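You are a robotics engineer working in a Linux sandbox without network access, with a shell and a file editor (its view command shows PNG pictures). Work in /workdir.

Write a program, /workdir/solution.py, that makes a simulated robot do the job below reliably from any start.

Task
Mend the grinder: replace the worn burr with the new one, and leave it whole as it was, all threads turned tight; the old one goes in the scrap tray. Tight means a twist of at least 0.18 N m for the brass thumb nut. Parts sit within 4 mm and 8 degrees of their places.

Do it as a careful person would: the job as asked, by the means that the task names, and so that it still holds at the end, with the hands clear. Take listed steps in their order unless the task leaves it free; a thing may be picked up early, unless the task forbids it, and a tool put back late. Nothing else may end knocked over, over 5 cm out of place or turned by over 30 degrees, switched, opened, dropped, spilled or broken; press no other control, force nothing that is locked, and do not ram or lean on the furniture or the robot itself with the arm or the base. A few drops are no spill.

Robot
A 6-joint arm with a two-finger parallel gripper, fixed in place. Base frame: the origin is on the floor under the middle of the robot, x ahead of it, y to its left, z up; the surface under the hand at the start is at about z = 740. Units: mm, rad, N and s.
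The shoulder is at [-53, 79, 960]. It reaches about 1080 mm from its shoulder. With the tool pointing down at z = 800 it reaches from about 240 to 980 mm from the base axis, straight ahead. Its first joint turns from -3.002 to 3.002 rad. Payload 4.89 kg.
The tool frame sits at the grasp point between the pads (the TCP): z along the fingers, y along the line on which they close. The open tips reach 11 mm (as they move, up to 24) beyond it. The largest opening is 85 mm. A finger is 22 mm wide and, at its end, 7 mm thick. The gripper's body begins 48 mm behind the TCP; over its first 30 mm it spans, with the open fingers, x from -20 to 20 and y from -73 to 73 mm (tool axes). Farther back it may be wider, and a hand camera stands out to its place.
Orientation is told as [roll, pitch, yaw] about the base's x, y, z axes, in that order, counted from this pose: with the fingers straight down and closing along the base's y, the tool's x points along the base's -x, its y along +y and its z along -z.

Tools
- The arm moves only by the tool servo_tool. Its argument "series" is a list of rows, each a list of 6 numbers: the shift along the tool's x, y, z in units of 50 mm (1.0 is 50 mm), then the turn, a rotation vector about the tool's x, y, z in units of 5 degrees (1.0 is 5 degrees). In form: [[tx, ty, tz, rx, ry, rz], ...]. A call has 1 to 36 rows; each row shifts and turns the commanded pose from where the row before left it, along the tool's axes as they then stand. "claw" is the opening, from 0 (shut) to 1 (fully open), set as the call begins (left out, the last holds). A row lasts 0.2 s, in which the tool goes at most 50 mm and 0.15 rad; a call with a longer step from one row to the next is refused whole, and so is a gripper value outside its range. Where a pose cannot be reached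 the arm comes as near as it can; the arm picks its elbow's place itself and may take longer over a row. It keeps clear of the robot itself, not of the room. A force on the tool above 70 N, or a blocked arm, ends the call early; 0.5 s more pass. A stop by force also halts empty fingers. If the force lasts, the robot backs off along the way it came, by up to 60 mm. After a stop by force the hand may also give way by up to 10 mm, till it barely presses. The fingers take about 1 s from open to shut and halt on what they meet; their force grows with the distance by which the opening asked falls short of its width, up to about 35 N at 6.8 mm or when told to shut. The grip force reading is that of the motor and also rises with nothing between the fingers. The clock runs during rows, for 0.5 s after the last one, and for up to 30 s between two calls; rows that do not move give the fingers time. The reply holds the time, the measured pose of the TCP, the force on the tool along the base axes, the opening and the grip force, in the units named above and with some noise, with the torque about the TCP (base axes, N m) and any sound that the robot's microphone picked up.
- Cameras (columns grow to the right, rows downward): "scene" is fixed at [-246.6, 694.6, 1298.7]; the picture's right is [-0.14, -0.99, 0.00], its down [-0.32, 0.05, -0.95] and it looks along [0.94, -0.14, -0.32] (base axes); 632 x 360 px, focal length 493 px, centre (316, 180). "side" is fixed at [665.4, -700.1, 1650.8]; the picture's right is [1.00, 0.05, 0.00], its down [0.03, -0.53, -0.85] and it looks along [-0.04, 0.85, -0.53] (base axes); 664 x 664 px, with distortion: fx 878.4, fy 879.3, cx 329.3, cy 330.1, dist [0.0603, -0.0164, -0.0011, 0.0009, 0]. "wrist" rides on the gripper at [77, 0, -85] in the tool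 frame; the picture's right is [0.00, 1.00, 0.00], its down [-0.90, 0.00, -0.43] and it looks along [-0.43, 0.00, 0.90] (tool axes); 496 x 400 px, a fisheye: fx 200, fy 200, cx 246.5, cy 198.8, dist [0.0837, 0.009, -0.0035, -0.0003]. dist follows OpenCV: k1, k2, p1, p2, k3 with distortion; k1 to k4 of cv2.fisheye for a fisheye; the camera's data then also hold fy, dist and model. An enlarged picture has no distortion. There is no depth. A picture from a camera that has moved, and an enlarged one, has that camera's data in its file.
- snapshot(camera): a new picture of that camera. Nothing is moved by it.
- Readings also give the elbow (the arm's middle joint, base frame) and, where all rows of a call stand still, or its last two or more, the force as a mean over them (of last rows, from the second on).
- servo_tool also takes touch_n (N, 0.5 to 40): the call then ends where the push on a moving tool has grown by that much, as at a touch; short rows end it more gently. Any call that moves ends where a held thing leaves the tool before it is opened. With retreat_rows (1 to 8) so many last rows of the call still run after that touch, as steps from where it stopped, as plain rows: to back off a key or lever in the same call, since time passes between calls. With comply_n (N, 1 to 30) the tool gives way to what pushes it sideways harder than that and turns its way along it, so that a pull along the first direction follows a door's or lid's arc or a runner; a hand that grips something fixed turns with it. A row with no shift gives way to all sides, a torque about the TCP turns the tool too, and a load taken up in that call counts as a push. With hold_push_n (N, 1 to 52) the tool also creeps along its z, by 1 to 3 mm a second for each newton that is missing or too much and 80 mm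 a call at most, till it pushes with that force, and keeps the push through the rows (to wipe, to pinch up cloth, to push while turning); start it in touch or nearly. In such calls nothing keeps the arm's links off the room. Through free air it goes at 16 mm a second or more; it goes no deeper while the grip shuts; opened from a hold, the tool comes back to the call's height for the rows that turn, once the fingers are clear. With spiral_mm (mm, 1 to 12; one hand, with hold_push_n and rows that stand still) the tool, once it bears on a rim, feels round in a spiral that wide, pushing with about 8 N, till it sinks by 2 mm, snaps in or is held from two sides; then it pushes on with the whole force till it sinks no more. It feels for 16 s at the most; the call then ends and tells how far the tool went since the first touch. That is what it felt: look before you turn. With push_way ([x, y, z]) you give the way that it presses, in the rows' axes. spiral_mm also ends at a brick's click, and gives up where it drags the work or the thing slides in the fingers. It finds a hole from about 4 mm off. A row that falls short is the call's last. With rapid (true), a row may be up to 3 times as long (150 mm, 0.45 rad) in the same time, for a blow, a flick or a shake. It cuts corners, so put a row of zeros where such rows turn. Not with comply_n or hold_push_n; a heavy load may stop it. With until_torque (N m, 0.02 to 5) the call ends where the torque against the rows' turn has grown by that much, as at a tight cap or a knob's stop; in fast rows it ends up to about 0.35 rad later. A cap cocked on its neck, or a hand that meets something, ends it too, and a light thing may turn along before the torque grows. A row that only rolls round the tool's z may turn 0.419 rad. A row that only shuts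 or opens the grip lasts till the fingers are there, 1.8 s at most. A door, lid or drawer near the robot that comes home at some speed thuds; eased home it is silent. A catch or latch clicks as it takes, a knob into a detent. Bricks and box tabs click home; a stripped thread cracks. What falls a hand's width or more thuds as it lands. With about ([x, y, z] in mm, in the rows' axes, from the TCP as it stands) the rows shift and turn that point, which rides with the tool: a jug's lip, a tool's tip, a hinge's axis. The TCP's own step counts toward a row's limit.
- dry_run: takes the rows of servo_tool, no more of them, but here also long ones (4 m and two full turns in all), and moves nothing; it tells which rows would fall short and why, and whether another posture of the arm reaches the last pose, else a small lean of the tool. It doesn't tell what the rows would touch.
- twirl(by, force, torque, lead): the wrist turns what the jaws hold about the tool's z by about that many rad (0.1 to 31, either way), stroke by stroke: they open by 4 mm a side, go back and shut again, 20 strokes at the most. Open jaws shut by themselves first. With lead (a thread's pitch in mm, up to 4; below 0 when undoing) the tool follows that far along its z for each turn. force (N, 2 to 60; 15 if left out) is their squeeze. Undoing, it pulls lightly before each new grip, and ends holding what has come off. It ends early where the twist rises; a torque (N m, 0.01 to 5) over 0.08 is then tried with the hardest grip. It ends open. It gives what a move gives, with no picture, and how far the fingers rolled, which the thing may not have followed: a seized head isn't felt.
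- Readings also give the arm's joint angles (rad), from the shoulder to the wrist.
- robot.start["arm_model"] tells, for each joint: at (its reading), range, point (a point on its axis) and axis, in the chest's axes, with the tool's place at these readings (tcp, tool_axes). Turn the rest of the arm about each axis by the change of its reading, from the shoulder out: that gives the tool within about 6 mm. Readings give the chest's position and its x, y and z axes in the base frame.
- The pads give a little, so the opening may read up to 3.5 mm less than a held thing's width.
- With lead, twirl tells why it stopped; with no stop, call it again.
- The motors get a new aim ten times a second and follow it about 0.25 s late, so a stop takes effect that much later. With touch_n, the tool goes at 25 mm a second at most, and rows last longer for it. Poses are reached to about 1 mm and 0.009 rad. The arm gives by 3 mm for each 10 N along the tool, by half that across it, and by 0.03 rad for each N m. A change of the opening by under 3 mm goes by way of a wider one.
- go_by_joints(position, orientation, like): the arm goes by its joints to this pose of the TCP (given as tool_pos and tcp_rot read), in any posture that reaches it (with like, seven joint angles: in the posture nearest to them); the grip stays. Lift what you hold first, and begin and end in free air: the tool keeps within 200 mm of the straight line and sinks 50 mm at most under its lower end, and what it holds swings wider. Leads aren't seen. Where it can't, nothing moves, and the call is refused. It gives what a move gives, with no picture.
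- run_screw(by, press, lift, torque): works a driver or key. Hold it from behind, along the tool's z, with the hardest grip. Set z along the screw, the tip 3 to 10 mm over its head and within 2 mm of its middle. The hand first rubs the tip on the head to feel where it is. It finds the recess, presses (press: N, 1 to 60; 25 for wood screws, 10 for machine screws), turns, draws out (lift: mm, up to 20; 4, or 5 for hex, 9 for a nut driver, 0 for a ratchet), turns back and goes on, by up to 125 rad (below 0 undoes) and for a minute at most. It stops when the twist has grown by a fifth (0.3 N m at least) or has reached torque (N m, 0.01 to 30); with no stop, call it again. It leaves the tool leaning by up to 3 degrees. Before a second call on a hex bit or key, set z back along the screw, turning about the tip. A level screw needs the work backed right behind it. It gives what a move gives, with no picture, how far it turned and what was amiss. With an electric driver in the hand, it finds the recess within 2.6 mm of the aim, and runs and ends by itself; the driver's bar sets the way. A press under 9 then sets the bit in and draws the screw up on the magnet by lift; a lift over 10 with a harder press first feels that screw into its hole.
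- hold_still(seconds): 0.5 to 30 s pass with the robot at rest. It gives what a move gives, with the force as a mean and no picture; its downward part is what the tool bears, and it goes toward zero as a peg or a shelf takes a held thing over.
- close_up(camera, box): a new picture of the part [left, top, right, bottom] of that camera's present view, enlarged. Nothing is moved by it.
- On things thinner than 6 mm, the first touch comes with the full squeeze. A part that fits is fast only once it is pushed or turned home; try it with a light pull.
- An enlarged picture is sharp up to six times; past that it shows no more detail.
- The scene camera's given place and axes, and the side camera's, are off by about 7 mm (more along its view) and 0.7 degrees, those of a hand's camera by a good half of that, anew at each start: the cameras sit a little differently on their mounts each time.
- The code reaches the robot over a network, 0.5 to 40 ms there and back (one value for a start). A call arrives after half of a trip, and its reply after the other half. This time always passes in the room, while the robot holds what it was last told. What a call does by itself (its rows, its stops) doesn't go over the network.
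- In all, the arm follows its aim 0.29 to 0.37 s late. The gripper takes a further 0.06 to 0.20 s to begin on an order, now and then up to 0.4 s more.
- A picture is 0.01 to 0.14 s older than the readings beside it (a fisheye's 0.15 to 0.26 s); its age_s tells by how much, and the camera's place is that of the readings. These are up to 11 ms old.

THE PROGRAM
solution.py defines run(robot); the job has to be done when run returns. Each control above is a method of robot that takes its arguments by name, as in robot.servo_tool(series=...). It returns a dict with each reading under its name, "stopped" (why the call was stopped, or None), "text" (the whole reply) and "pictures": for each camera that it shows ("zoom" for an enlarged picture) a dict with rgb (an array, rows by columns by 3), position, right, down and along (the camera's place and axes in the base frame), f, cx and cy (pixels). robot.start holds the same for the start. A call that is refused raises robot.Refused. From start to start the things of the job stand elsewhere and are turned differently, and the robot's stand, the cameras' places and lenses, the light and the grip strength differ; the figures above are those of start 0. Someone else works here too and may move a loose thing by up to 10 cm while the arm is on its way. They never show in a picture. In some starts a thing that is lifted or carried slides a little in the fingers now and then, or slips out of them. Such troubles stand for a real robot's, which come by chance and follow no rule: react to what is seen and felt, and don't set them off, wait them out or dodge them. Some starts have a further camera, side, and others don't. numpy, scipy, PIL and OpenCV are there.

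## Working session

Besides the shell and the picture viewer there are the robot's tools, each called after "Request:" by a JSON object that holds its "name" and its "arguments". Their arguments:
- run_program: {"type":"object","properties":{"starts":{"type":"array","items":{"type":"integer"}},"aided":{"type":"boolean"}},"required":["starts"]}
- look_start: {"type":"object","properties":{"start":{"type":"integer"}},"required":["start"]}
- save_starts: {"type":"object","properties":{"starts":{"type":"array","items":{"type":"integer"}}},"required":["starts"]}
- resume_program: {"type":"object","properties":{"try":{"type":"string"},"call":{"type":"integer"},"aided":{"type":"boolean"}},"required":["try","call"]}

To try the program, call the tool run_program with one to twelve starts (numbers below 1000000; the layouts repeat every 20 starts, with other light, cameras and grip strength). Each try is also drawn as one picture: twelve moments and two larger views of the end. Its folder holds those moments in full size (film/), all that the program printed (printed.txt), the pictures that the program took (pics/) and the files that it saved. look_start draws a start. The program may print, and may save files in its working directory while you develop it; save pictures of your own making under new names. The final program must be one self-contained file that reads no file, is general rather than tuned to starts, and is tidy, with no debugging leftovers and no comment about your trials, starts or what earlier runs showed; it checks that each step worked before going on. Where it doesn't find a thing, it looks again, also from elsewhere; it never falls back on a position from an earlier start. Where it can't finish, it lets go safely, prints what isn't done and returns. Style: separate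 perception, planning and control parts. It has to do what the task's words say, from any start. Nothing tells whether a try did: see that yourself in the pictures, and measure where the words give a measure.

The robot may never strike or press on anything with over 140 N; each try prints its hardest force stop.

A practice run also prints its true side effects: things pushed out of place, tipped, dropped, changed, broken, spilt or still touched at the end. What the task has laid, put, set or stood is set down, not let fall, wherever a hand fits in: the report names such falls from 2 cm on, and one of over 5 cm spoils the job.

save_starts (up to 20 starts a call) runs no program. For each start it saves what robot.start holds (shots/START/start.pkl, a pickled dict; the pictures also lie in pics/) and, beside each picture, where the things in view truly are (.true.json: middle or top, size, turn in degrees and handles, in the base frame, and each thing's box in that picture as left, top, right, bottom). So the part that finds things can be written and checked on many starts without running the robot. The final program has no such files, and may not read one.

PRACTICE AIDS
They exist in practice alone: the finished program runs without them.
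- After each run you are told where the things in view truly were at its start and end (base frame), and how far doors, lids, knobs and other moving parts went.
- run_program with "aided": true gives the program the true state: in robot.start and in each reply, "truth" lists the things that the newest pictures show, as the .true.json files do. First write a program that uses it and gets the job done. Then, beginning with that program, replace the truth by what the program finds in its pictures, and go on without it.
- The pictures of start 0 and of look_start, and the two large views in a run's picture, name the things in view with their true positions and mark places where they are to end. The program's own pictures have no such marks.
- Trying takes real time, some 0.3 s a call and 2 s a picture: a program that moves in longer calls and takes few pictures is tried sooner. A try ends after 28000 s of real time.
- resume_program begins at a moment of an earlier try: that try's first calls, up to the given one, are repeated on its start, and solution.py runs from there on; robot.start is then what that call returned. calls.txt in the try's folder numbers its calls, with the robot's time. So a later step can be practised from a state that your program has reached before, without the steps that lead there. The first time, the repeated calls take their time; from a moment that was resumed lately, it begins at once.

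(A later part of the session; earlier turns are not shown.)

```bash
cd /workdir && cat src/d_models.py src/e_detect.py
```

```text
# =============================================================================
# What the things look like. Each has its origin under its middle, and z up.
# =============================================================================

TABLE_HEIGHT = 740.0
THREAD_PITCH = 1.25
TIGHT_TORQUE = 0.18


def rectangle(x0, x1, y0, y1, z):
    return [(x0, y0, z), (x1, y0, z), (x1, y1, z), (x0, y1, z), (x0, y0, z)]


@dataclass(eq=False)
class Part:
    name: str
    shape: Shape
    seat: float             # its foot over the table, when fitted
    entry: float            # how far above the seat it first meets the grinder
    tips: float             # the fingertips over its foot, when gripped from above
    width: float            # between the pads, when gripped
    opening: float          # of the fingers, to pass it
    proof: float            # the share of its edges that must show, for it to count as seen
    play: float = 0.8       # how far off the shaft it may seem when fitted
    offset: float = 0.0     # of the grip from its axis
    facets: int = 24        # the number of directions from which it can be gripped
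    period: float = 0.0     # the turn after which it sits the same; 0 if any turn will do
    keyed: bool = False     # whether its turn can be seen
    rests: tuple = (0,)     # the tilts, in degrees, at which it can lie still
    waist: float = None     # the height of a band by which it can be gripped in any attitude
    warm: bool = None       # brown or brass (True) or steel (False), where that tells it apart

    @property
    def radius(self):
        return self.shape.profile[:, 0].max()

    @property
    def height(self):
        return self.shape.profile[:, 1].max()

    def middle(self, pose):
        return pose.apply(UP * self.height / 2)

    def extent(self, pose):
        """The heights of its lowest and its highest point."""
        r, z = self.shape.profile.T
        along, across = pose.p[2] + z * np.cos(pose.tilt), r * np.sin(pose.tilt)
        return (along - across).min(), (along + across).max()

    def resting(self, R, spot):
        """Its pose when turned by R, with its middle over the spot and its lowest point on that level."""
        pose = Pose(spot - R @ UP * self.height / 2, R)
        return pose.shifted(UP * (spot[2] - self.extent(pose)[0]))

    def nearest_rest(self, pose):
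        return min(np.radians(self.rests), key=lambda tilt: abs(tilt - pose.tilt))

    def settled(self, pose, level):
        """The pose that it is likely to take when let go over that level."""
        tilt = self.nearest_rest(pose)
        axis = heading(bearing(pose.axis)) * np.sin(tilt) + UP * np.cos(tilt)
        return self.resting(swing(pose.axis, axis) @ pose.R, at_height(self.middle(pose), level))

    def points(self, pose):
        ways = heading(np.linspace(0, 2 * np.pi, 16, endpoint=False))
        return pose.apply(np.vstack([r * ways + z * UP for r, z in self.shape.profile]))

    def solids(self, pose):
        outside = zip(self.shape.profile, self.shape.profile[1:])
        return [Ring(pose, 0, max(r0, r1), z0, z1) for (r0, z0), (r1, z1) in outside if z1 > z0]


BURR_SHAPE = Shape([(4.5, 0), (18, 0), (18, 6), (16.4, 14), (12, 24), (4.5, 24), (4.5, 0)],
                   rims=[0, 1, 4, 5], soft=[2, 3], spacing=1.2)
BURR = dict(shape=BURR_SHAPE, seat=115, entry=46, tips=2, width=35, opening=47, proof=0.55,
            rests=(0, 114, 180), waist=6)
WORN_BURR = Part('worn burr', warm=True, **BURR)
NEW_BURR = Part('new burr', warm=False, **BURR)
AUGER = Part(
    'auger',
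    Shape([(4.4, 0), (11, 0), (11, 12), (4.4, 12), (4.4, 0)], rims=[0, 1, 2, 3],
          lobes={0: 0.25, 1: 0.6, 2: 0.6, 3: 0.25}, spacing=1.0),
    seat=139, entry=22, tips=2, width=21.4, opening=38, proof=0.55, facets=6, period=np.pi / 3, keyed=True,
    rests=(0, 90), waist=6, warm=False)
NUT = Part(
    'thumb nut',
    Shape([(4.5, 0), (8, 0), (8, 3), (13.9, 3.2), (13.9, 14.7), (4.6, 15), (4.5, 0)],
          rims=[0, 1, 3, 4, 5], spacing=1.2),
    seat=151, entry=10, tips=4, width=27, opening=42, proof=0.55, play=0.0, rests=(0, 90, 180), waist=9, warm=True)
CARRIER = Part(
    'ring carrier',
    Shape([(16.5, 0), (36, 0), (36, 7), (45, 7), (45, 12), (28, 12), (28, 23), (22, 23), (22, 33.5),
           (20.5, 35), (16.5, 35), (16.5, 0)], rims=[4, 5, 6, 10], soft=[1, 3, 8, 9],
          lines=[rectangle(35, 50, -5, 5, 13), rectangle(-50, -35, -5, 5, 13)], spacing=2.0),
    seat=117, entry=49, tips=25, width=44, opening=62, proof=0.4, play=2.3, period=np.pi, keyed=True,
    rests=(0, 136, 180))
HOPPER = Part(
    'hopper',
    Shape([(22.3, 0), (26, 0), (26, 15), (50, 60), (50, 85), (47, 85), (47, 61), (20.7, 12.5),
           (22.3, 12), (22.3, 0)], rims=[0, 4, 5, 7], soft=[1, 3]),
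    seat=140, entry=26, tips=67, width=4, opening=26, proof=0.4, play=2.6, offset=48.2, period=2 * np.pi,
    rests=(0, 68, 180))
LID = Part(
    'lid',
    Shape([(0, 0), (46, 0), (46, 7), (50.8, 7.7), (50.8, 9.9), (11, 11.5), (11.5, 26.5), (10, 28), (0, 28)],
          rims=[5], soft=[1, 3, 4, 6, 7]),
    seat=218, entry=7, tips=13, width=23, opening=45, proof=0.5, play=3.3, period=2 * np.pi, rests=(0, 156))

COVERS = [LID, HOPPER, CARRIER, NUT, AUGER]

# The grinder's origin is under its shaft; its slots lie along x and its front looks along -y.
BODY_TOP = rectangle(-54, 54, -54, 54, 106)
GRINDER_BODY = Shape(lines=[BODY_TOP, [(-56.5, -60, 8), (-56.5, -116, 8), (56.5, -116, 8), (56.5, -60, 8)]])
GRINDER_TOP = Shape(
    [(0, 106), (46.8, 106), (46.8, 123), (38, 123), (38, 112), (20.8, 112), (20.8, 115), (4, 115), (4, 160),
     (3.1, 161), (0, 161)], rims=[2, 3, 6, 9], spacing=2.0,
    lines=[BODY_TOP] + [[(38 * a, 7.4 * b, 123), (46 * a, 8.6 * b, 123)] for a in (-1, 1) for b in (-1, 1)])
TRAY = Shape(lines=[[(-55, 49.5 * side, 27), (55, 49.5 * side, 27)] for side in (-1, 1)]
             + [[(64.5 * side, -40, 27), (64.5 * side, 40, 27)] for side in (-1, 1)])
TRAY_FLOOR = 4.0
CARD = Shape(lines=[[(-210, 0, 1), (210, 0, 1), (210, 152, 266), (-210, 152, 266), (-210, 0, 1)]], spacing=8.0)


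def grinder_solids(pose):
    return [Block(pose, (-55, -55, 0), (55, 55, 108)), Block(pose, (-57, -116, 0), (57, 57, 10)),
            Block(pose, (-16, -90, 30), (16, -55, 85)), Ring(pose, 38, 47, 108, 123),
            Ring(pose, 0, 21, 108, 115), Ring(pose, 0, 4, 115, 161)]


def tray_solids(pose):
    return [Block(pose, (-65, -50, 0), (65, 50, TRAY_FLOOR))] \
        + [Block(pose, (-65, 46 * side, 0), (65, 50 * side, 28)) for side in (-1, 1)] \
        + [Block(pose, (61 * side, -50, 0), (65 * side, 50, 28)) for side in (-1, 1)]


def card_solids(pose):
    return [Block(pose @ Pose(R=turn(EX * np.arctan2(266, 152))), (-210, 0, -165), (210, 308, 0))]


FULL_OPENING = 85.0
TOOL_DOWN = np.diag([-1.0, 1.0, -1.0])
CAMERA_BLOCK = (38, -20, -130), (100, 20, -82)


def tip_reach(width):
    """How far the fingertips stand beyond the TCP."""
    return np.sqrt(57.15 ** 2 - (width / 2 - 5.3) ** 2) - 32.85


def hand_blocks(tool, width):
    """The four pieces of the two fingertips, then the rest of the hand but for its camera."""
    y, z = width / 2, tip_reach(width)
    finger = [((-11, y, z - 7), (11, y + 7, z)), ((-11, y, z - 41), (11, y + 13, z - 7)),
              ((-14, y, z - 55), (14, y + 32, z - 41)), ((-20, 0, -100), (20, min(75, y + 55), min(z - 55, -40)))]
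    return [Block(tool, np.multiply(low, (1, side, 1)), np.multiply(high, (1, side, 1)))
            for low, high in finger for side in (-1, 1)] \
        + [Block(tool, (-36, -36, -280), (36, 36, -100)), Block(tool, (-54, -17, -125), (-31, 17, -83))]


class Scene:
    """What is believed of the table and the things on it."""

    def __init__(self):
        self.level = TABLE_HEIGHT
        self.table = self.grinder = self.tray = self.card = None
        self.poses = {}
        self.turns = {}

    def seat(self, part):
        return self.grinder @ Pose.level(UP * part.seat, self.turns.get(part, 0.0))

    def move_grinder(self, pose):
        """Takes the grinder to be at this pose, with all that sits on it."""
        for part, old in self.poses.items():
            if self.on_axis(part, old):
                self.poses[part] = pose @ self.grinder.inverse() @ old
        self.grinder = pose

    def solids(self, but=None):
        fixed = [(self.grinder, grinder_solids), (self.tray, tray_solids), (self.card, card_solids)]
        loose = [(pose, part.solids) for part, pose in self.poses.items() if part is not but]
        return [solid for pose, build in fixed + loose if pose for solid in build(pose)]

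    def on_axis(self, part, pose):
        return apart(part.middle(pose), self.grinder.p) < 8 and pose.p[2] > self.level + 100

    def seated(self, part, pose):
        return (self.on_axis(part, pose) and abs(pose.p[2] - self.level - part.seat) < 2.5
                and pose.tilt < np.radians(4))

    def twisted(self, part, pose):
        return part.keyed and abs(wrap(pose.yaw - self.seat(part).yaw, part.period)) > np.radians(6)

    def on_table(self, part, pose):
        return part.extent(pose)[0] < self.level + 15

    def in_tray(self, point):
        return self.tray is not None and (np.abs(self.tray.local(point))[:2] < (58, 43)).all()

    def floor(self, point):
        """The height of what a small thing at this point would rest on."""
        q = self.grinder.local(point)
        if np.abs(q[:2]).max() < 55:
            return self.level + (114 if np.hypot(q[0], q[1]) < 38 else 108)
        if abs(q[0]) < 57 and -116 < q[1] < 0:
            return self.level + 10
        return self.level + TRAY_FLOOR * self.in_tray(point)


# =============================================================================
# Perception: finding the things
# =============================================================================

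ON_LEVEL = freedom([3 * EX, 3 * EY])
SLIDING = freedom([3 * EX, 3 * EY], [0.05 * UP])


def square(reach, step):
    return grid(span(reach, step), span(reach, step), [0])


def ground_points(view, pixels, z):
    """Where the rays through these pixels meet the level z, and whether they do so nearby."""
    xy = (np.asarray(pixels, float) - view.middle) / view.focal
    if view.fisheye:
        a = np.linspace(0, 1.5, 60)
        bent = a * np.polyval([*view.lens[::-1], 1], a * a)
        xy = unit(xy) * np.tan(np.interp(np.linalg.norm(xy, axis=1), bent, a))[:, None]
    rays = unit(np.c_[xy, np.ones(len(xy))]) @ view.camera.R.T
    lengths = (z - view.camera.p[2]) / np.minimum(rays[:, 2], -1e-3)
    return view.camera.p + rays * lengths[:, None], lengths < 2000


def spot_red_body(views, level):
    """Rough places of red things of about the grinder's size, the likeliest first."""
    places = []
    for view in views:
        red, green, blue = cv2.GaussianBlur(view.rgb, (0, 0), 1).astype(float).transpose(2, 0, 1)
        mask = (red > 1.8 * green) & (red > 1.8 * blue) & (green < 1.45 * blue + 4) & (red > 40)
        mask = cv2.morphologyEx(mask.astype(np.uint8), cv2.MORPH_CLOSE, np.ones((7, 7), np.uint8))
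        _, _, stats, centres = cv2.connectedComponentsWithStats(mask)
        points, near = ground_points(view, centres, level + 60)
        for point, area in zip(points[1:][near[1:]], stats[1:, cv2.CC_STAT_AREA][near[1:]]):
            size = area / view.scale(point) ** 2
            if 2000 < size < 30000 and 250 < apart(point, 0) < 1100:
                places.append((size, at_height(point, level)))
    return [place for _, place in sorted(places, key=lambda entry: -entry[0])]


def find_fixture(shape, views, around, shifts, step, yaws):
    """The pose and support of a thing that stands level, at one of these shifts and turns."""
    best = None
    for _, pose in scan(shape, [Pose.level(around, yaw) for yaw in yaws], views, shifts, step)[:3]:
        pose = refine(shape, pose, views, SLIDING * 3, 1.5 * step)
        found = support(shape, pose, views), pose
        best = found if best is None or found[0] > best[0] else best
    return best


def calibrate(views, lid, mount):
    """The wrist camera's true mount and the lid's pose, from views of the lid from all sides."""
    misfits = []
    for view in views:
        pose = scan(LID.shape, [lid], [view], square(16, 2), 2)[0][1]
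        pose = refine(LID.shape, pose, [view], freedom(4 * np.eye(3)), 4.0)
        misfits.append(match_edges(LID.shape, pose, [view], 0.6))

    def place(x):
        trial = mount @ Pose(3 * x[:3], turn(0.006 * x[3:6]))
        for view in views:
            view.camera = view.tool @ trial
        return trial, lid.shifted(x[6:] * [20, 20, 1])

    def misfit(x, softness):
        pose = place(x)[1]
        return np.concatenate([each(pose) for each in misfits]) / softness

    x = np.zeros(9)
    for softness in (30, 8, 2):
        x = solve(lambda trial: misfit(trial, softness), x)
    for reach in (1.0, 0.5):
        misfits = [match_edges(LID.shape, place(x)[1], views, reach)]
        x = solve(lambda trial: misfit(trial, 1), x)
    return place(x)


class TableMap:
    """Where the table shows bare, on a grid round the grinder."""

    STEP = 5.0

    def __init__(self, views, middle):
        self.origin = middle - 800 * FLAT
        cells = np.arange(0, 1600, self.STEP)
        self.points = (self.origin + grid(cells, cells, [0])).reshape(len(cells), len(cells), 3)
        near = apart(self.points, middle) < 250
        self.bare = np.zeros(near.shape, bool)
        colours = []
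        for view in views:
            uv = view.project(self.points)
            calm = (view.tensor(1.0)[0][..., 0] < 0.02 ** 2) & (view.rgb.max(2) > 60)
            patches = view.sample(ndimage.label(ndimage.binary_opening(calm))[0], uv) * view.shows(uv)
            seen = patches == np.bincount(patches[near & (patches > 0)], minlength=2).argmax()
            self.bare |= seen & (patches > 0)
            colours.append(view.sample(view.rgb, uv[seen & near]))
        self.warmth = warmth(np.vstack(colours))
        whole = np.zeros(near.shape, np.uint8)
        cv2.fillConvexPoly(whole, cv2.convexHull(np.argwhere(self.bare)[:, ::-1].astype(np.int32)), 1)
        self._to_edge = ndimage.distance_transform_edt(whole) * self.STEP
        self._to_clutter = ndimage.distance_transform_edt(self.bare) * self.STEP

    def _look_up(self, image, points):
        at = np.clip(np.rint((points - self.origin)[..., :2] / self.STEP), 0, len(image) - 1).astype(int)
        return image[at[..., 0], at[..., 1]]

    def to_edge(self, points):
        return self._look_up(self._to_edge, points)

    def to_clutter(self, points):
        return self._look_up(self._to_clutter, points)

    def cells(self, every):
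        points = self.points[::every, ::every].reshape(-1, 3)
        return points[self.to_edge(points) > 0]


def warmth(colours):
    """How much redder than blue these colours are."""
    colours = colours.astype(float) + 5
    return float(np.median(np.log(colours[:, 0] / colours[:, 2])))


def find_on_table(shape, views, scene, every, yaws, proof):
    """The pose of a fixture anywhere on the table, or None."""
    cells = scene.table.cells(every)
    cells = cells[(apart(cells, scene.grinder.p) > 110) & (scene.table.to_clutter(cells) < 20)]
    quality, pose = find_fixture(shape, views, scene.grinder.p, (cells - scene.grinder.p) * FLAT,
                                 every * TableMap.STEP, scene.grinder.yaw + np.radians(yaws))
    return pose if quality > proof else None


def cover(view, solids, margin):
    """The pixels on which these solids show."""
    mask = np.zeros(view.size[::-1], np.uint8)
    for solid in solids:
        points = solid.points(20) if isinstance(solid, Block) else solid.points()
        points = points[view.camera.local(points)[:, 2] > 20]
        if len(points) > 2:
            outline = np.clip(view.project(points), -8000, 8000).astype(np.int32)
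            cv2.fillConvexPoly(mask, cv2.convexHull(outline), 1)
    return ndimage.distance_transform_edt(mask == 0) < margin if mask.any() else mask > 0


def strange_spots(view, scene, part):
    """Places on the table where the view shows something that no known thing accounts for."""
    tensor, floor = view.tensor(1.0)
    busy = tensor[..., 0] > max(3 * floor, 0.009 ** 2)
    busy &= ~cover(view, [*scene.solids(but=part), *view.screens], 7)
    pixels = np.argwhere(busy)[:, ::-1]
    points, near = ground_points(view, pixels, scene.level + min(part.height, 30) / 2)
    busy[busy] = near & (scene.table.to_edge(points) > 25)
    labels, count = ndimage.label(ndimage.binary_closing(busy, iterations=3))
    spots = []
    for label in range(1, count + 1):
        points = ground_points(view, np.argwhere(labels == label)[:, ::-1], scene.level + part.height / 2)[0]
        if len(points) > 25 and np.ptp(points, axis=0).max() > 0.7 * part.radius:
            spots.append(at_height((points.min(0) + points.max(0)) / 2, scene.level))
    return spots


def attitudes(part, spot, yaw=0.0):
    """The poses in which a part can lie still on a spot, closely enough spaced for a scan."""
    poses = []
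    for tilt in np.radians(part.rests):
        level = np.isclose(np.sin(tilt), 0)
        spins = [yaw] if not part.keyed else np.arange(0, part.period, np.pi / 12) if level else [np.pi / 6]
        for way in [0.0] if level else np.radians(np.arange(0, 360, 15)):
            poses += [part.resting(turn(UP * way) @ turn(EX * tilt) @ turn(UP * spin), spot) for spin in spins]
    return poses


def fit_resting(part, pose, views, reach):
    """Fits a part that keeps its height and its tilt."""
    turns = [0.1 * UP] * bool(part.keyed or np.sin(pose.tilt) > 0.2)
    return refine(part.shape, pose, views, freedom([3 * EX, 3 * EY], turns), reach)


def or_better(part, pose, views, leeway):
    """The support and the pose as it is, or fitted with more leeway if that is clearly better."""
    freer = refine(part.shape, pose, views, leeway, 3.0)
    plain, better = support(part.shape, pose, views), support(part.shape, freer, views)
    differs = angle(freer.axis, pose.axis) > np.radians(2) or np.linalg.norm(freer.p - pose.p) > 1.5
    return (better, freer) if differs and better > plain + 0.06 else (plain, pose)


def right_colour(part, pose, views, scene):
    if part.warm is None:
        return True
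    patch = pose.apply(UP * part.height * 0.7 + square(0.5 * part.radius, 1.0))
    colours = np.vstack([view.sample(view.rgb, view.project(patch)) for view in views])
    return (warmth(colours) - scene.table.warmth > 0.22) == part.warm


def find_part(part, guesses, views, scene, reach):
    """The support and pose of a part that lies within reach of one of the guessed poses."""
    step = 1.0 if part.radius < 30 and reach < 16 else 2.0
    fits = [fit_resting(part, pose, views, 1.5 * step)
            for _, pose in scan(part.shape, guesses, views, square(reach, step), step)[:4]]
    fits = [pose for pose in fits if right_colour(part, pose, views, scene)]
    if not fits:
        return 0.0, None
    pose = max(fits, key=lambda fit: support(part.shape, fit, views))
    turns = [0.05 * pose.R[:, 0], 0.05 * pose.R[:, 1]] + [0.1 * pose.axis] * part.keyed
    return or_better(part, pose, views, freedom(3 * np.eye(3), turns))


def find_in_hand(part, pose, view):
    """The support and pose of a held part, which may have slid or tipped between the pads."""
    x, y, z = view.tool.R.T
    slides = grid(span(5, 1), [0], np.arange(-4.0, 13)) @ view.tool.R.T
    spins = span(0.15, 0.05) if part.keyed else [0]
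    pose = scan(part.shape, [pose @ Pose.level((0, 0, 0), a) for a in spins], [view], slides, 1.0)[0][1]
    shifts, spin = [2 * x, y, 2 * z], [0.05 * pose.axis] * part.keyed
    pose = refine(part.shape, pose, [view], freedom(shifts, spin), 1.5)
    return or_better(part, pose, [view], freedom(shifts, spin + [0.1 * x, 0.1 * y]))
```

```bash
cd /workdir && cat src/f_planning.py src/g_control.py
```

```text
# =============================================================================
# Planning
# =============================================================================

TIP_MARGIN, HAND_MARGIN, TRAVEL_MARGIN = 0.5, 6.0, 12.0
LINK_RADIUS = 50.0
PITCHES = np.radians(np.arange(-55, 60, 5))


def circle(count):
    return np.arange(count) * 2 * np.pi / count


def reaching(point, yaw=0.0, lean=0.0):
    """Tool axes with the fingers down, leaning away from the base; yaw 0 has the camera nearest it."""
    return turn(UP * bearing(point)) @ turn(-EY * lean) @ turn(UP * yaw) @ TOOL_DOWN


@lru_cache(maxsize=None)
def hand_points(width):
    """Points of the hand in the tool's frame, and the room that each needs."""
    blocks = hand_blocks(Pose(), width) + [Block(Pose(), *CAMERA_BLOCK)]
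    tips = np.vstack([block.points(7) for block in blocks[:4]])
    rest = np.vstack([block.points(20) for block in blocks[4:]])
    return np.vstack([tips, rest]), np.r_[np.full(len(tips), TIP_MARGIN), np.full(len(rest), HAND_MARGIN)]


def arch(heights):
    """The lowest curve with no dips that passes over these heights."""
    heights = np.array(heights, float)
    for start in range(len(heights) - 2):
        slopes = (heights[start + 1:] - heights[start]) / np.arange(1, len(heights) - start)
        heights[start + 1] = heights[start] + slopes.max()
    return heights


def grips(part, pose):
    """Tool poses that hold a part: from above if it stands, else across its waist."""
    reach = tip_reach(part.width)
    if pose.tilt < 0.6:
        for spin in circle(part.facets):
            R = pose.R @ turn(UP * spin) @ TOOL_DOWN
            yield Pose(pose.apply(UP * (part.tips + reach)) - R[:, 1] * part.offset, R)
    elif part.waist:
        for way in bearing(pose.axis) + circle(2 if np.sin(pose.tilt) > 0.3 else 8):
            for pitch in PITCHES:
                R = turn(UP * way) @ turn(EY * pitch) @ TOOL_DOWN
                yield Pose(pose.apply(UP * part.waist) - R[:, 2] * (reach - 5), R)


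def seat_goals(scene, part):
    """The goals (see Planner.delivery) that fit a part to the grinder, turned as it was."""
    turns = circle(round(2 * np.pi / part.period) if part.period else 24)
    return lambda grip: [[scene.seat(part) @ Pose.level((0, 0, 0), a) for a in turns]]


def rest_goals(part, spots, tilt):
    """The goals (see Planner.delivery) that leave a part on one of the spots, lying at that tilt."""
    most_lean = np.radians(10 if not part.waist else 30 if np.sin(tilt) < 0.1 else 15)

    def goals(grip):
        held = [Pose(R=turn(EY * pitch) @ TOOL_DOWN @ grip.R) for pitch in PITCHES]
        held = [pose for pose in held if abs(pose.tilt - tilt) < most_lean]
        for pose in sorted(held, key=lambda pose: abs(pose.tilt - tilt))[:7]:
            steep = abs((pose.R @ grip.R.T)[2, 2]) < 0.9
            for spot in spots:
                for gap in (0, 4, 8) if steep else (0,):
                    yield [part.resting(turn(UP * way) @ pose.R, spot + UP * gap) for way in circle(12)]
    return goals


class Kinematics:
    """The arm's joints, from the robot's own model of them."""

    def __init__(self, start):
        model = start['arm_model']
        chest = Pose(start['chest position'], np.transpose(start['chest axes']))
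        self.real = np.linalg.norm(model['axis'], axis=1) > 0.5
        self.points = chest.apply(model['point'])[self.real]
        self.axes = (model['axis'] @ chest.R.T)[self.real]
        self.home = np.array(model['at'])[self.real]
        self.low, self.high = np.array(model['range'])[self.real].T
        self.tool = chest @ Pose(model['tcp'], np.transpose(model['tool_axes']))

    def chain(self, angles):
        """A point and the axis of each joint, and the tool's pose."""
        moved, points, axes = Pose(), [], []
        for point, axis, change in zip(self.points, self.axes, angles - self.home):
            points.append(moved.apply(point))
            axes.append(moved.R @ axis)
            moved = moved @ Pose().turned(turn(axis * change), point)
        return np.array(points), np.array(axes), moved @ self.tool

    def angles(self, goal, near):
        """The joint angles of a tool pose in the posture near those given; None if out of range."""
        angles = near.copy()
        for _ in range(25):
            points, axes, tool = self.chain(angles)
            error = np.r_[(goal.p - tool.p) / 500, turn_between(tool.R, goal.R)]
            if np.abs(error).max() < 1e-3:
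                angles[-1] = wrap(angles[-1])
                return angles if ((angles > self.low + 0.2) & (angles < self.high - 0.2)).all() else None
            slopes = np.c_[np.cross(axes, tool.p - points) / 500, axes]
            step = np.linalg.solve(slopes @ slopes.T + 1e-4 * np.eye(6), slopes @ error)
            angles += step / max(1, 2 * np.abs(step).max())
        return None

    def links(self, angles):
        """Points along the middle of the arm, from the elbow to the wrist."""
        points, axes, _ = self.chain(angles)
        corners = [*points[2:5], points[4] + axes[4] * ((points[5] - points[4]) @ axes[4])]
        return np.vstack([np.linspace(a, b, 8) for a, b in zip(corners, corners[1:])])


class Planner:
    """Chooses grips, places, viewpoints and routes that are in reach and clear of the scene."""

    def __init__(self, scene, kinematics):
        self.scene, self.kinematics = scene, kinematics

    def distance(self, points, but=None):
        nearest = np.full(points.shape[:-1], 1e3)
        for solid in self.scene.solids(but):
            nearest = np.minimum(nearest, solid.distance(points))
        return nearest

    def posture(self, tool):
        near = self.kinematics.home.copy()
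        near[0] += wrap(bearing(tool.p) - bearing(self.kinematics.tool.p))
        return self.kinematics.angles(tool, near)

    def cost(self, tool, widths, but=None, rise=0.0):
        """How crowded and twisted a tool pose is, as is the way up from it; infinite if impossible."""
        points, margins = map(np.concatenate, zip(*[hand_points(round(width)) for width in widths]))
        points = tool.apply(points)
        angles = self.posture(tool) if (points[:, 2] - margins).min() > self.scene.level else None
        if angles is None or (rise and self.kinematics.angles(tool.shifted(UP * rise), angles) is None):
            return np.inf
        links = self.kinematics.links(angles)
        points = np.vstack([points, points + UP * rise / 2, links])
        margins = np.r_[margins, margins, np.full(len(links), LINK_RADIUS + HAND_MARGIN)]
        spare = (self.distance(points, but) - margins).min()
        if spare < 0 or links[:, 2].min() < self.scene.level + LINK_RADIUS + HAND_MARGIN:
            return np.inf
        return max(0, 20 - spare) + 3 * abs(angles[-1]) + 20 * angle(tool.axis, -UP) ** 2

    def delivery(self, part, grip, goals):
        """The tool pose that puts a held part at a goal, or None.

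        goals(grip) gives groups of equally good poses of the part, the best group first.
        """
        for group in goals(grip):
            tools = [goal @ grip.inverse() for goal in group]
            costs = [self.cost(tool, (part.width, part.opening), part, 60) for tool in tools]
            if np.isfinite(min(costs)):
                return tools[np.argmin(costs)]
        return None

    def pickup(self, part, goals):
        """The best tool pose to take a part by, so that it can be put at a goal; or None."""
        pose = self.scene.poses[part]
        if self.scene.on_axis(part, pose) and pose.tilt < 0.6:
            pose = Pose.level(pose.p, pose.yaw)
        options = [(self.cost(tool, (part.width, part.opening), part, 60), tool) for tool in grips(part, pose)]
        for cost, tool in sorted(options, key=lambda option: option[0]):
            if np.isfinite(cost) and self.delivery(part, tool.inverse() @ pose, goals):
                return tool
        return None

    def free_spots(self, part, near):
        """A few well separated places on the bare table with room round them, the nearest first."""
        scene = self.scene
        cells = scene.table.cells(4)
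        room = np.min([self.distance(cells + UP * z, part) for z in (5, 45)], axis=0)
        if part is not NEW_BURR and NEW_BURR in scene.poses:
            room = np.minimum(room, apart(cells, scene.poses[NEW_BURR].p) - 60)
        cells = cells[(room > part.radius + 65) & (scene.table.to_clutter(cells) > part.radius + 20)
                      & (scene.table.to_edge(cells) > part.radius + 100) & (np.abs(apart(cells, 0) - 640) < 220)]
        spots = []
        for cell in cells[np.argsort(apart(cells, near))]:
            if len(spots) < 4 and all(apart(cell, spot) > 120 for spot in spots):
                spots.append(at_height(cell, scene.level))
        return spots

    def tray_spots(self):
        """Places on the tray's floor, from its middle toward the robot."""
        tray = self.scene.tray
        toward = unit(tray.local(at_height(tray.p * 0, tray.p[2])))
        return [tray.apply(share * toward * (34, 22, 0) + UP * TRAY_FLOOR) for share in (0, 0.6, 1)]

    def vantage(self, point, distance, slant, asides=(0,)):
        """Tool poses, shifted aside from one another, whose camera sees the point from about that far.

        The line of sight leans by slant from the tool's z toward the fingers.
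        """
        sight = np.array([-np.sin(slant), 0, np.cos(slant)])
        for farther in (0, 30, 80, 150):
            target = np.array([77, 0, -85]) + (distance + farther) * sight
            for lean in (0, 0.2, 0.4, 0.6):
                for yaw in (0, -0.8, 0.8, -1.6, 1.6):
                    R = reaching(point, yaw, lean)
                    tools = [Pose(point - R @ (target + EY * aside), R) for aside in asides]
                    if all(self.cost(tool, (FULL_OPENING,)) < 12 + 20 * lean ** 2 for tool in tools):
                        return tools
        raise Setback('there is no place to look from')

    def route(self, start, goal, outline):
        """Poses that take the outline (points in the tool's frame) in a low arch from over start to over goal."""
        ends = self.posture(start), self.posture(goal)
        count = 2 + int(max(apart(start.p, goal.p) / 10, np.linalg.norm(turn_between(start.R, goal.R)) / 0.1))
        poses = [start.toward(goal, share) for share in np.linspace(0, 1, count)]
        if ends[0] is not None and ends[1] is not None and abs(ends[0][-1] - ends[1][-1]) > 1.5:
            shares = np.linspace(0, 1, max(count, 30))
            poses = [Pose(start.toward(goal, share).p, self.kinematics.chain(angles)[2].R)
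                     for share, angles in zip(shares, np.linspace(*ends, len(shares)))]
            poses[0], poses[-1] = start, goal
        swept = np.array([pose.apply(outline) for pose in poses])
        headroom = 60 if apart(start.p, goal.p) > 80 else TRAVEL_MARGIN
        lifts = np.maximum(self.scene.level + headroom - swept[..., 2].min(1), 0)
        blocked = np.arange(len(poses))
        while len(blocked):
            short = TRAVEL_MARGIN - self.distance(swept[blocked] + lifts[blocked, None, None] * UP).min(1)
            blocked, short = blocked[short > 0], short[short > 0]
            lifts[blocked] += np.maximum(short, 3)
        return [pose.shifted(UP * lift) for pose, lift in zip(poses, arch(lifts))]


# =============================================================================
# Control
# =============================================================================

ROW_SHIFT, ROW_TURN, MOST_ROWS = 50.0, np.radians(5), 36
STILL = [0.0] * 6


class Dropped(Setback):
    """The held part left the fingers."""


def paced(poses, step):
    """A pose for each row along a chain of poses, at most step apart, starting and ending slowly."""
    marks = np.cumsum([0] + [max(np.linalg.norm(b.p - a.p) / step, np.linalg.norm(turn_between(a.R, b.R)) / 0.13)
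                             for a, b in zip(poses, poses[1:])])
    if marks[-1] < 0.1 / step:
        return []
    rows = np.arange(int(marks[-1]) + 4)
    speeds = np.minimum(1, np.minimum((rows + 1) / 2.5, (len(rows) - rows) / 4))
    places = np.interp(np.cumsum(speeds) / speeds.sum() * marks[-1], marks, np.arange(len(poses)))
    links = np.minimum(places.astype(int), len(poses) - 2)
    return [poses[link].toward(poses[link + 1], place - link) for link, place in zip(links, places)]


class Arm:
    """Moves the tool through poses, and keeps the commanded pose (aim) and the latest readings."""

    def __init__(self, robot):
        self.robot = robot
        self._read(robot.start)
        self.aim = self.pose

    def _read(self, reply):
        self.pose = Pose(reply['tool_pos'], Rotation.from_euler('xyz', reply['tcp_rot']).as_matrix() @ TOOL_DOWN)
        self.width, self.torque = reply['width'], np.array(reply['ft_torque'])
        self.stopped = reply['stopped'] or ''

    def _send(self, rows, **options):
        self._read(self.robot.servo_tool(series=rows, **options))
        if self.stopped or 'hold_push_n' in options:
            self.aim = self.pose
        if 'left the tool' in self.stopped:
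            raise Dropped('the part slipped out of the fingers')
        if 'passed its limit' in self.stopped or (self.stopped and set(options) <= {'claw'}):
            raise Setback('the arm was stopped: ' + self.stopped)

    def follow(self, poses, rest=2, **options):
        """One row for each pose, then rows at rest; ends early at a stop that the options ask for."""
        poses = list(poses) + [poses[-1] if poses else self.aim] * rest
        for first in range(0, len(poses), MOST_ROWS):
            rows = []
            for pose in poses[first:first + MOST_ROWS]:
                shift, twist = self.aim.local(pose.p), turn_between(self.aim.R, pose.R) @ self.aim.R
                shift, twist = shift * (np.linalg.norm(shift) > 0.1), twist * (np.linalg.norm(twist) > 0.002)
                rows.append([*(shift / ROW_SHIFT).tolist(), *(twist / ROW_TURN).tolist()])
                self.aim = self.aim @ Pose(shift, turn(twist))
            self._send(rows, **options)
            if self.stopped:
                return

    def move(self, poses, **options):
        """Follows poses through free air. The arm's error is mostly chance, so little of it is taken as bias."""
        self.follow(poses, **options)
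        error = self.pose.p - self.aim.p
        if np.linalg.norm(error) > 8:
            self.aim = self.pose
            raise Setback('the arm fell short of its pose')
        self.aim = self.aim.toward(self.pose, 0.15)

    def probe(self, height, touch, step=2.0):
        """Goes straight up or down to a height; tells whether a touch of that many N stopped it."""
        start, way = self.aim, height - self.aim.p[2]
        gone = np.cumsum(np.minimum(step, 1 + 0.4 * np.arange(abs(way) + 1)))
        gone = [*gone[gone < abs(way)], abs(way)]
        self.follow([start.shifted(UP * np.sign(way) * length) for length in gone], touch_n=touch)
        if self.stopped:
            self.aim = Pose(at_height(start.p, self.pose.p[2]), start.R)
        return bool(self.stopped)

    def fingers(self, opening):
        self._send([STILL], claw=opening / FULL_OPENING)

    def feel_for_hole(self):
        self._send([STILL] * 3, hold_push_n=8, spiral_mm=3)

    def roll_pressing(self, by, push, **options):
        """Rolls about the tool's z, clockwise from above, while pushing along it."""
        count = int(abs(by) / 0.135) + 1
        self._send([[0.0] * 5 + [by / count / ROW_TURN]] * count + [STILL] * 2, hold_push_n=push, **options)

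    def twirl(self, direction, torque):
        """Screws what is between the fingers down (1) or up (-1); returns the robot's account of it."""
        reply = self.robot.twirl(by=31 * direction, force=20, torque=torque, lead=THREAD_PITCH * direction)
        self._read(reply)
        self.aim = self.pose
        return reply['text']


class Camera:
    """The wrist camera."""

    def __init__(self, robot, arm):
        self.robot, self.arm = robot, arm
        self.sample = robot.start['pictures']['wrist']
        self.mount = arm.pose.inverse() @ View(self.sample).camera

    def _view(self, picture):
        return View(picture, self.arm.pose, self.mount, hand_blocks(self.arm.pose, self.arm.width))

    def snapshot(self):
        return self._view(self.robot.snapshot(camera='wrist')['pictures']['wrist'])

    def zoom(self, point, radius):
        """An enlarged view of what lies within the radius of the point."""
        whole = self._view(self.sample)
        half = np.clip(radius * whole.scale(point), 20, 120)
        centre = np.clip(whole.project(point), half, whole.size - half)
        box = np.rint([centre - half, centre + half]).astype(int).ravel().tolist()
        return self._view(self.robot.close_up(camera='wrist', box=box)['pictures']['zoom'])


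class Hand:
    """Takes, carries, sets down, fits and screws parts. grip is the held part's pose in the tool's frame."""

    def __init__(self, arm, camera, planner, scene):
        self.arm, self.camera, self.planner, self.scene = arm, camera, planner, scene
        self.held = self.grip = None

    def travel(self, goal, opening=FULL_OPENING):
        """Up, over all that is in the way, and down to the goal; empty fingers take the opening on the way."""
        arm = self.arm
        outline = [hand_points(round(arm.width))[0],
                   self.held.points(self.grip) if self.held else hand_points(round(opening))[0]]
        way = self.planner.route(arm.aim, goal, np.vstack(outline))
        rise, onward = paced([arm.aim, way[0]], 15), paced(way, 25 if self.held else 40) + paced([way[-1], goal], 15)
        if self.held or abs(arm.width - opening) < 3:
            arm.move(rise + onward)
        else:
            arm.follow(rise, rest=0)
            arm.move(onward, claw=opening / FULL_OPENING)
        self._check_width()

    def _check_width(self):
        if self.held and abs(self.arm.width - self.held.width) > 5:
            raise Dropped(f'the {self.held.name} is not between the fingers')

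    def take(self, part, tool):
        """Comes down to the tool pose and grips the part."""
        pose = self.scene.poses[part]
        fingertips = tool.apply(UP * tip_reach(part.opening))
        hover = tool.shifted(UP * (part.extent(pose)[1] - fingertips[2] + 8))
        self.travel(hover.shifted(UP * 8), part.opening)
        self.arm.move(paced([self.arm.aim, hover], 6))
        if self.arm.probe(tool.p[2], 6, 3.0) and self.arm.pose.p[2] > tool.p[2] + 1.5:
            raise Setback(f'the fingers met something over the {part.name}')
        self.arm.fingers(0)
        if abs(self.arm.width - part.width) > 4:
            self.arm.fingers(part.opening)
            raise Setback(f'the fingers missed the {part.name}')
        self.held, self.grip = part, tool.inverse() @ self.scene.poses.pop(part)

    def held_pose(self):
        return self.arm.pose @ self.grip

    def lift(self):
        """Draws the held part off the grinder or the table; tells whether it came free."""
        part, pose, start = self.held, self.held_pose(), self.arm.aim.p[2]
        rise = self.scene.seat(part).p[2] + part.entry - pose.p[2] if self.scene.on_axis(part, pose) else 0
        if self.arm.probe(start + max(rise, 0) + 8, 8, 4.0):
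            self.arm.probe(start, 15)
            return False
        self._check_width()
        return True

    def release(self):
        """Opens the fingers, and notes where the part is likely to lie."""
        part, pose, scene = self.held, self.held_pose(), self.scene
        if not scene.on_axis(part, pose):
            pose = part.settled(pose, scene.floor(part.middle(pose)))
        elif scene.seated(part, pose):
            pose = Pose.level(scene.seat(part).p, pose.yaw)
        scene.poses[part], self.held = pose, None
        self.arm.fingers(part.opening)

    def _delivery(self, goals):
        tool = self.planner.delivery(self.held, self.grip, goals)
        if tool is None:
            raise Setback(f'there is no clear way to put the {self.held.name} down')
        return tool

    def bring(self, goals, entry=0.0):
        """Carries the held part to just over where it will touch; returns the tool's height at the goal."""
        part = self.held
        self.travel(self._delivery(goals).shifted(UP * (entry + 16)))
        pose = self.held_pose()
        view = self.camera.zoom(part.middle(pose), 1.25 * part.radius + 10)
        quality, pose = find_in_hand(part, pose, view)
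        if quality > 0.75 * part.proof:
            self.grip = view.tool.inverse() @ pose
        tool = self._delivery(goals)
        hover = tool.shifted(UP * (entry + 5))
        if apart(hover.p, self.arm.aim.p) > 6 or np.linalg.norm(turn_between(hover.R, self.arm.aim.R)) > 0.1:
            self.travel(hover.shifted(UP * 11))
        self.arm.move(paced([self.arm.aim, hover], 6))
        return tool.p[2]

    def set_down(self, goals):
        height = self.bring(goals)
        for touch in (3, 6):
            self.arm.probe(height - 8, touch, 1.5)
            if self.arm.pose.p[2] < height + 4:
                return self.release()
        raise Setback(f'something is under the {self.held.name}')

    def insert(self, goals):
        """Lowers the held part onto its seat, feeling for the way where it catches."""
        part = self.held
        for _ in range(2):
            height = self.bring(goals, part.entry)
            for catch in range(4):
                if catch:
                    self.arm.feel_for_hole()
                self.arm.probe(height - 4, 5)
                if self.arm.pose.p[2] < height + 2.5:
                    return self.release()
            self.lift()
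        raise Setback(f'the {part.name} does not go down to its seat')

    def unscrew(self):
        """Turns the held nut up its thread; tells whether it came off and is still held."""
        if 'still held' not in self.arm.twirl(-1, 0.6):
            return False
        self.arm.fingers(0)
        return self.lift()

    def start_thread(self, goals):
        """Sets the held nut on the shaft, turns it back till it lies true, then on until it holds."""
        for _ in range(3):
            height = self.bring(goals, NUT.entry)
            self.arm.probe(height, 3, 1.0)
            if self.arm.pose.p[2] > height + NUT.entry:
                self.arm.feel_for_hole()
            self.arm.roll_pressing(-2.1, 4)
            self.arm.roll_pressing(4.5, 4, until_torque=0.25)
            if not self.lift():
                return self.release()
        raise Setback('the thumb nut does not catch its thread')

    def tighten(self):
        """Screws the held nut home; tells whether the twist rose to tight."""
        return any('rose to the torque' in self.arm.twirl(1, 1.7 * TIGHT_TORQUE) for _ in range(3))
```

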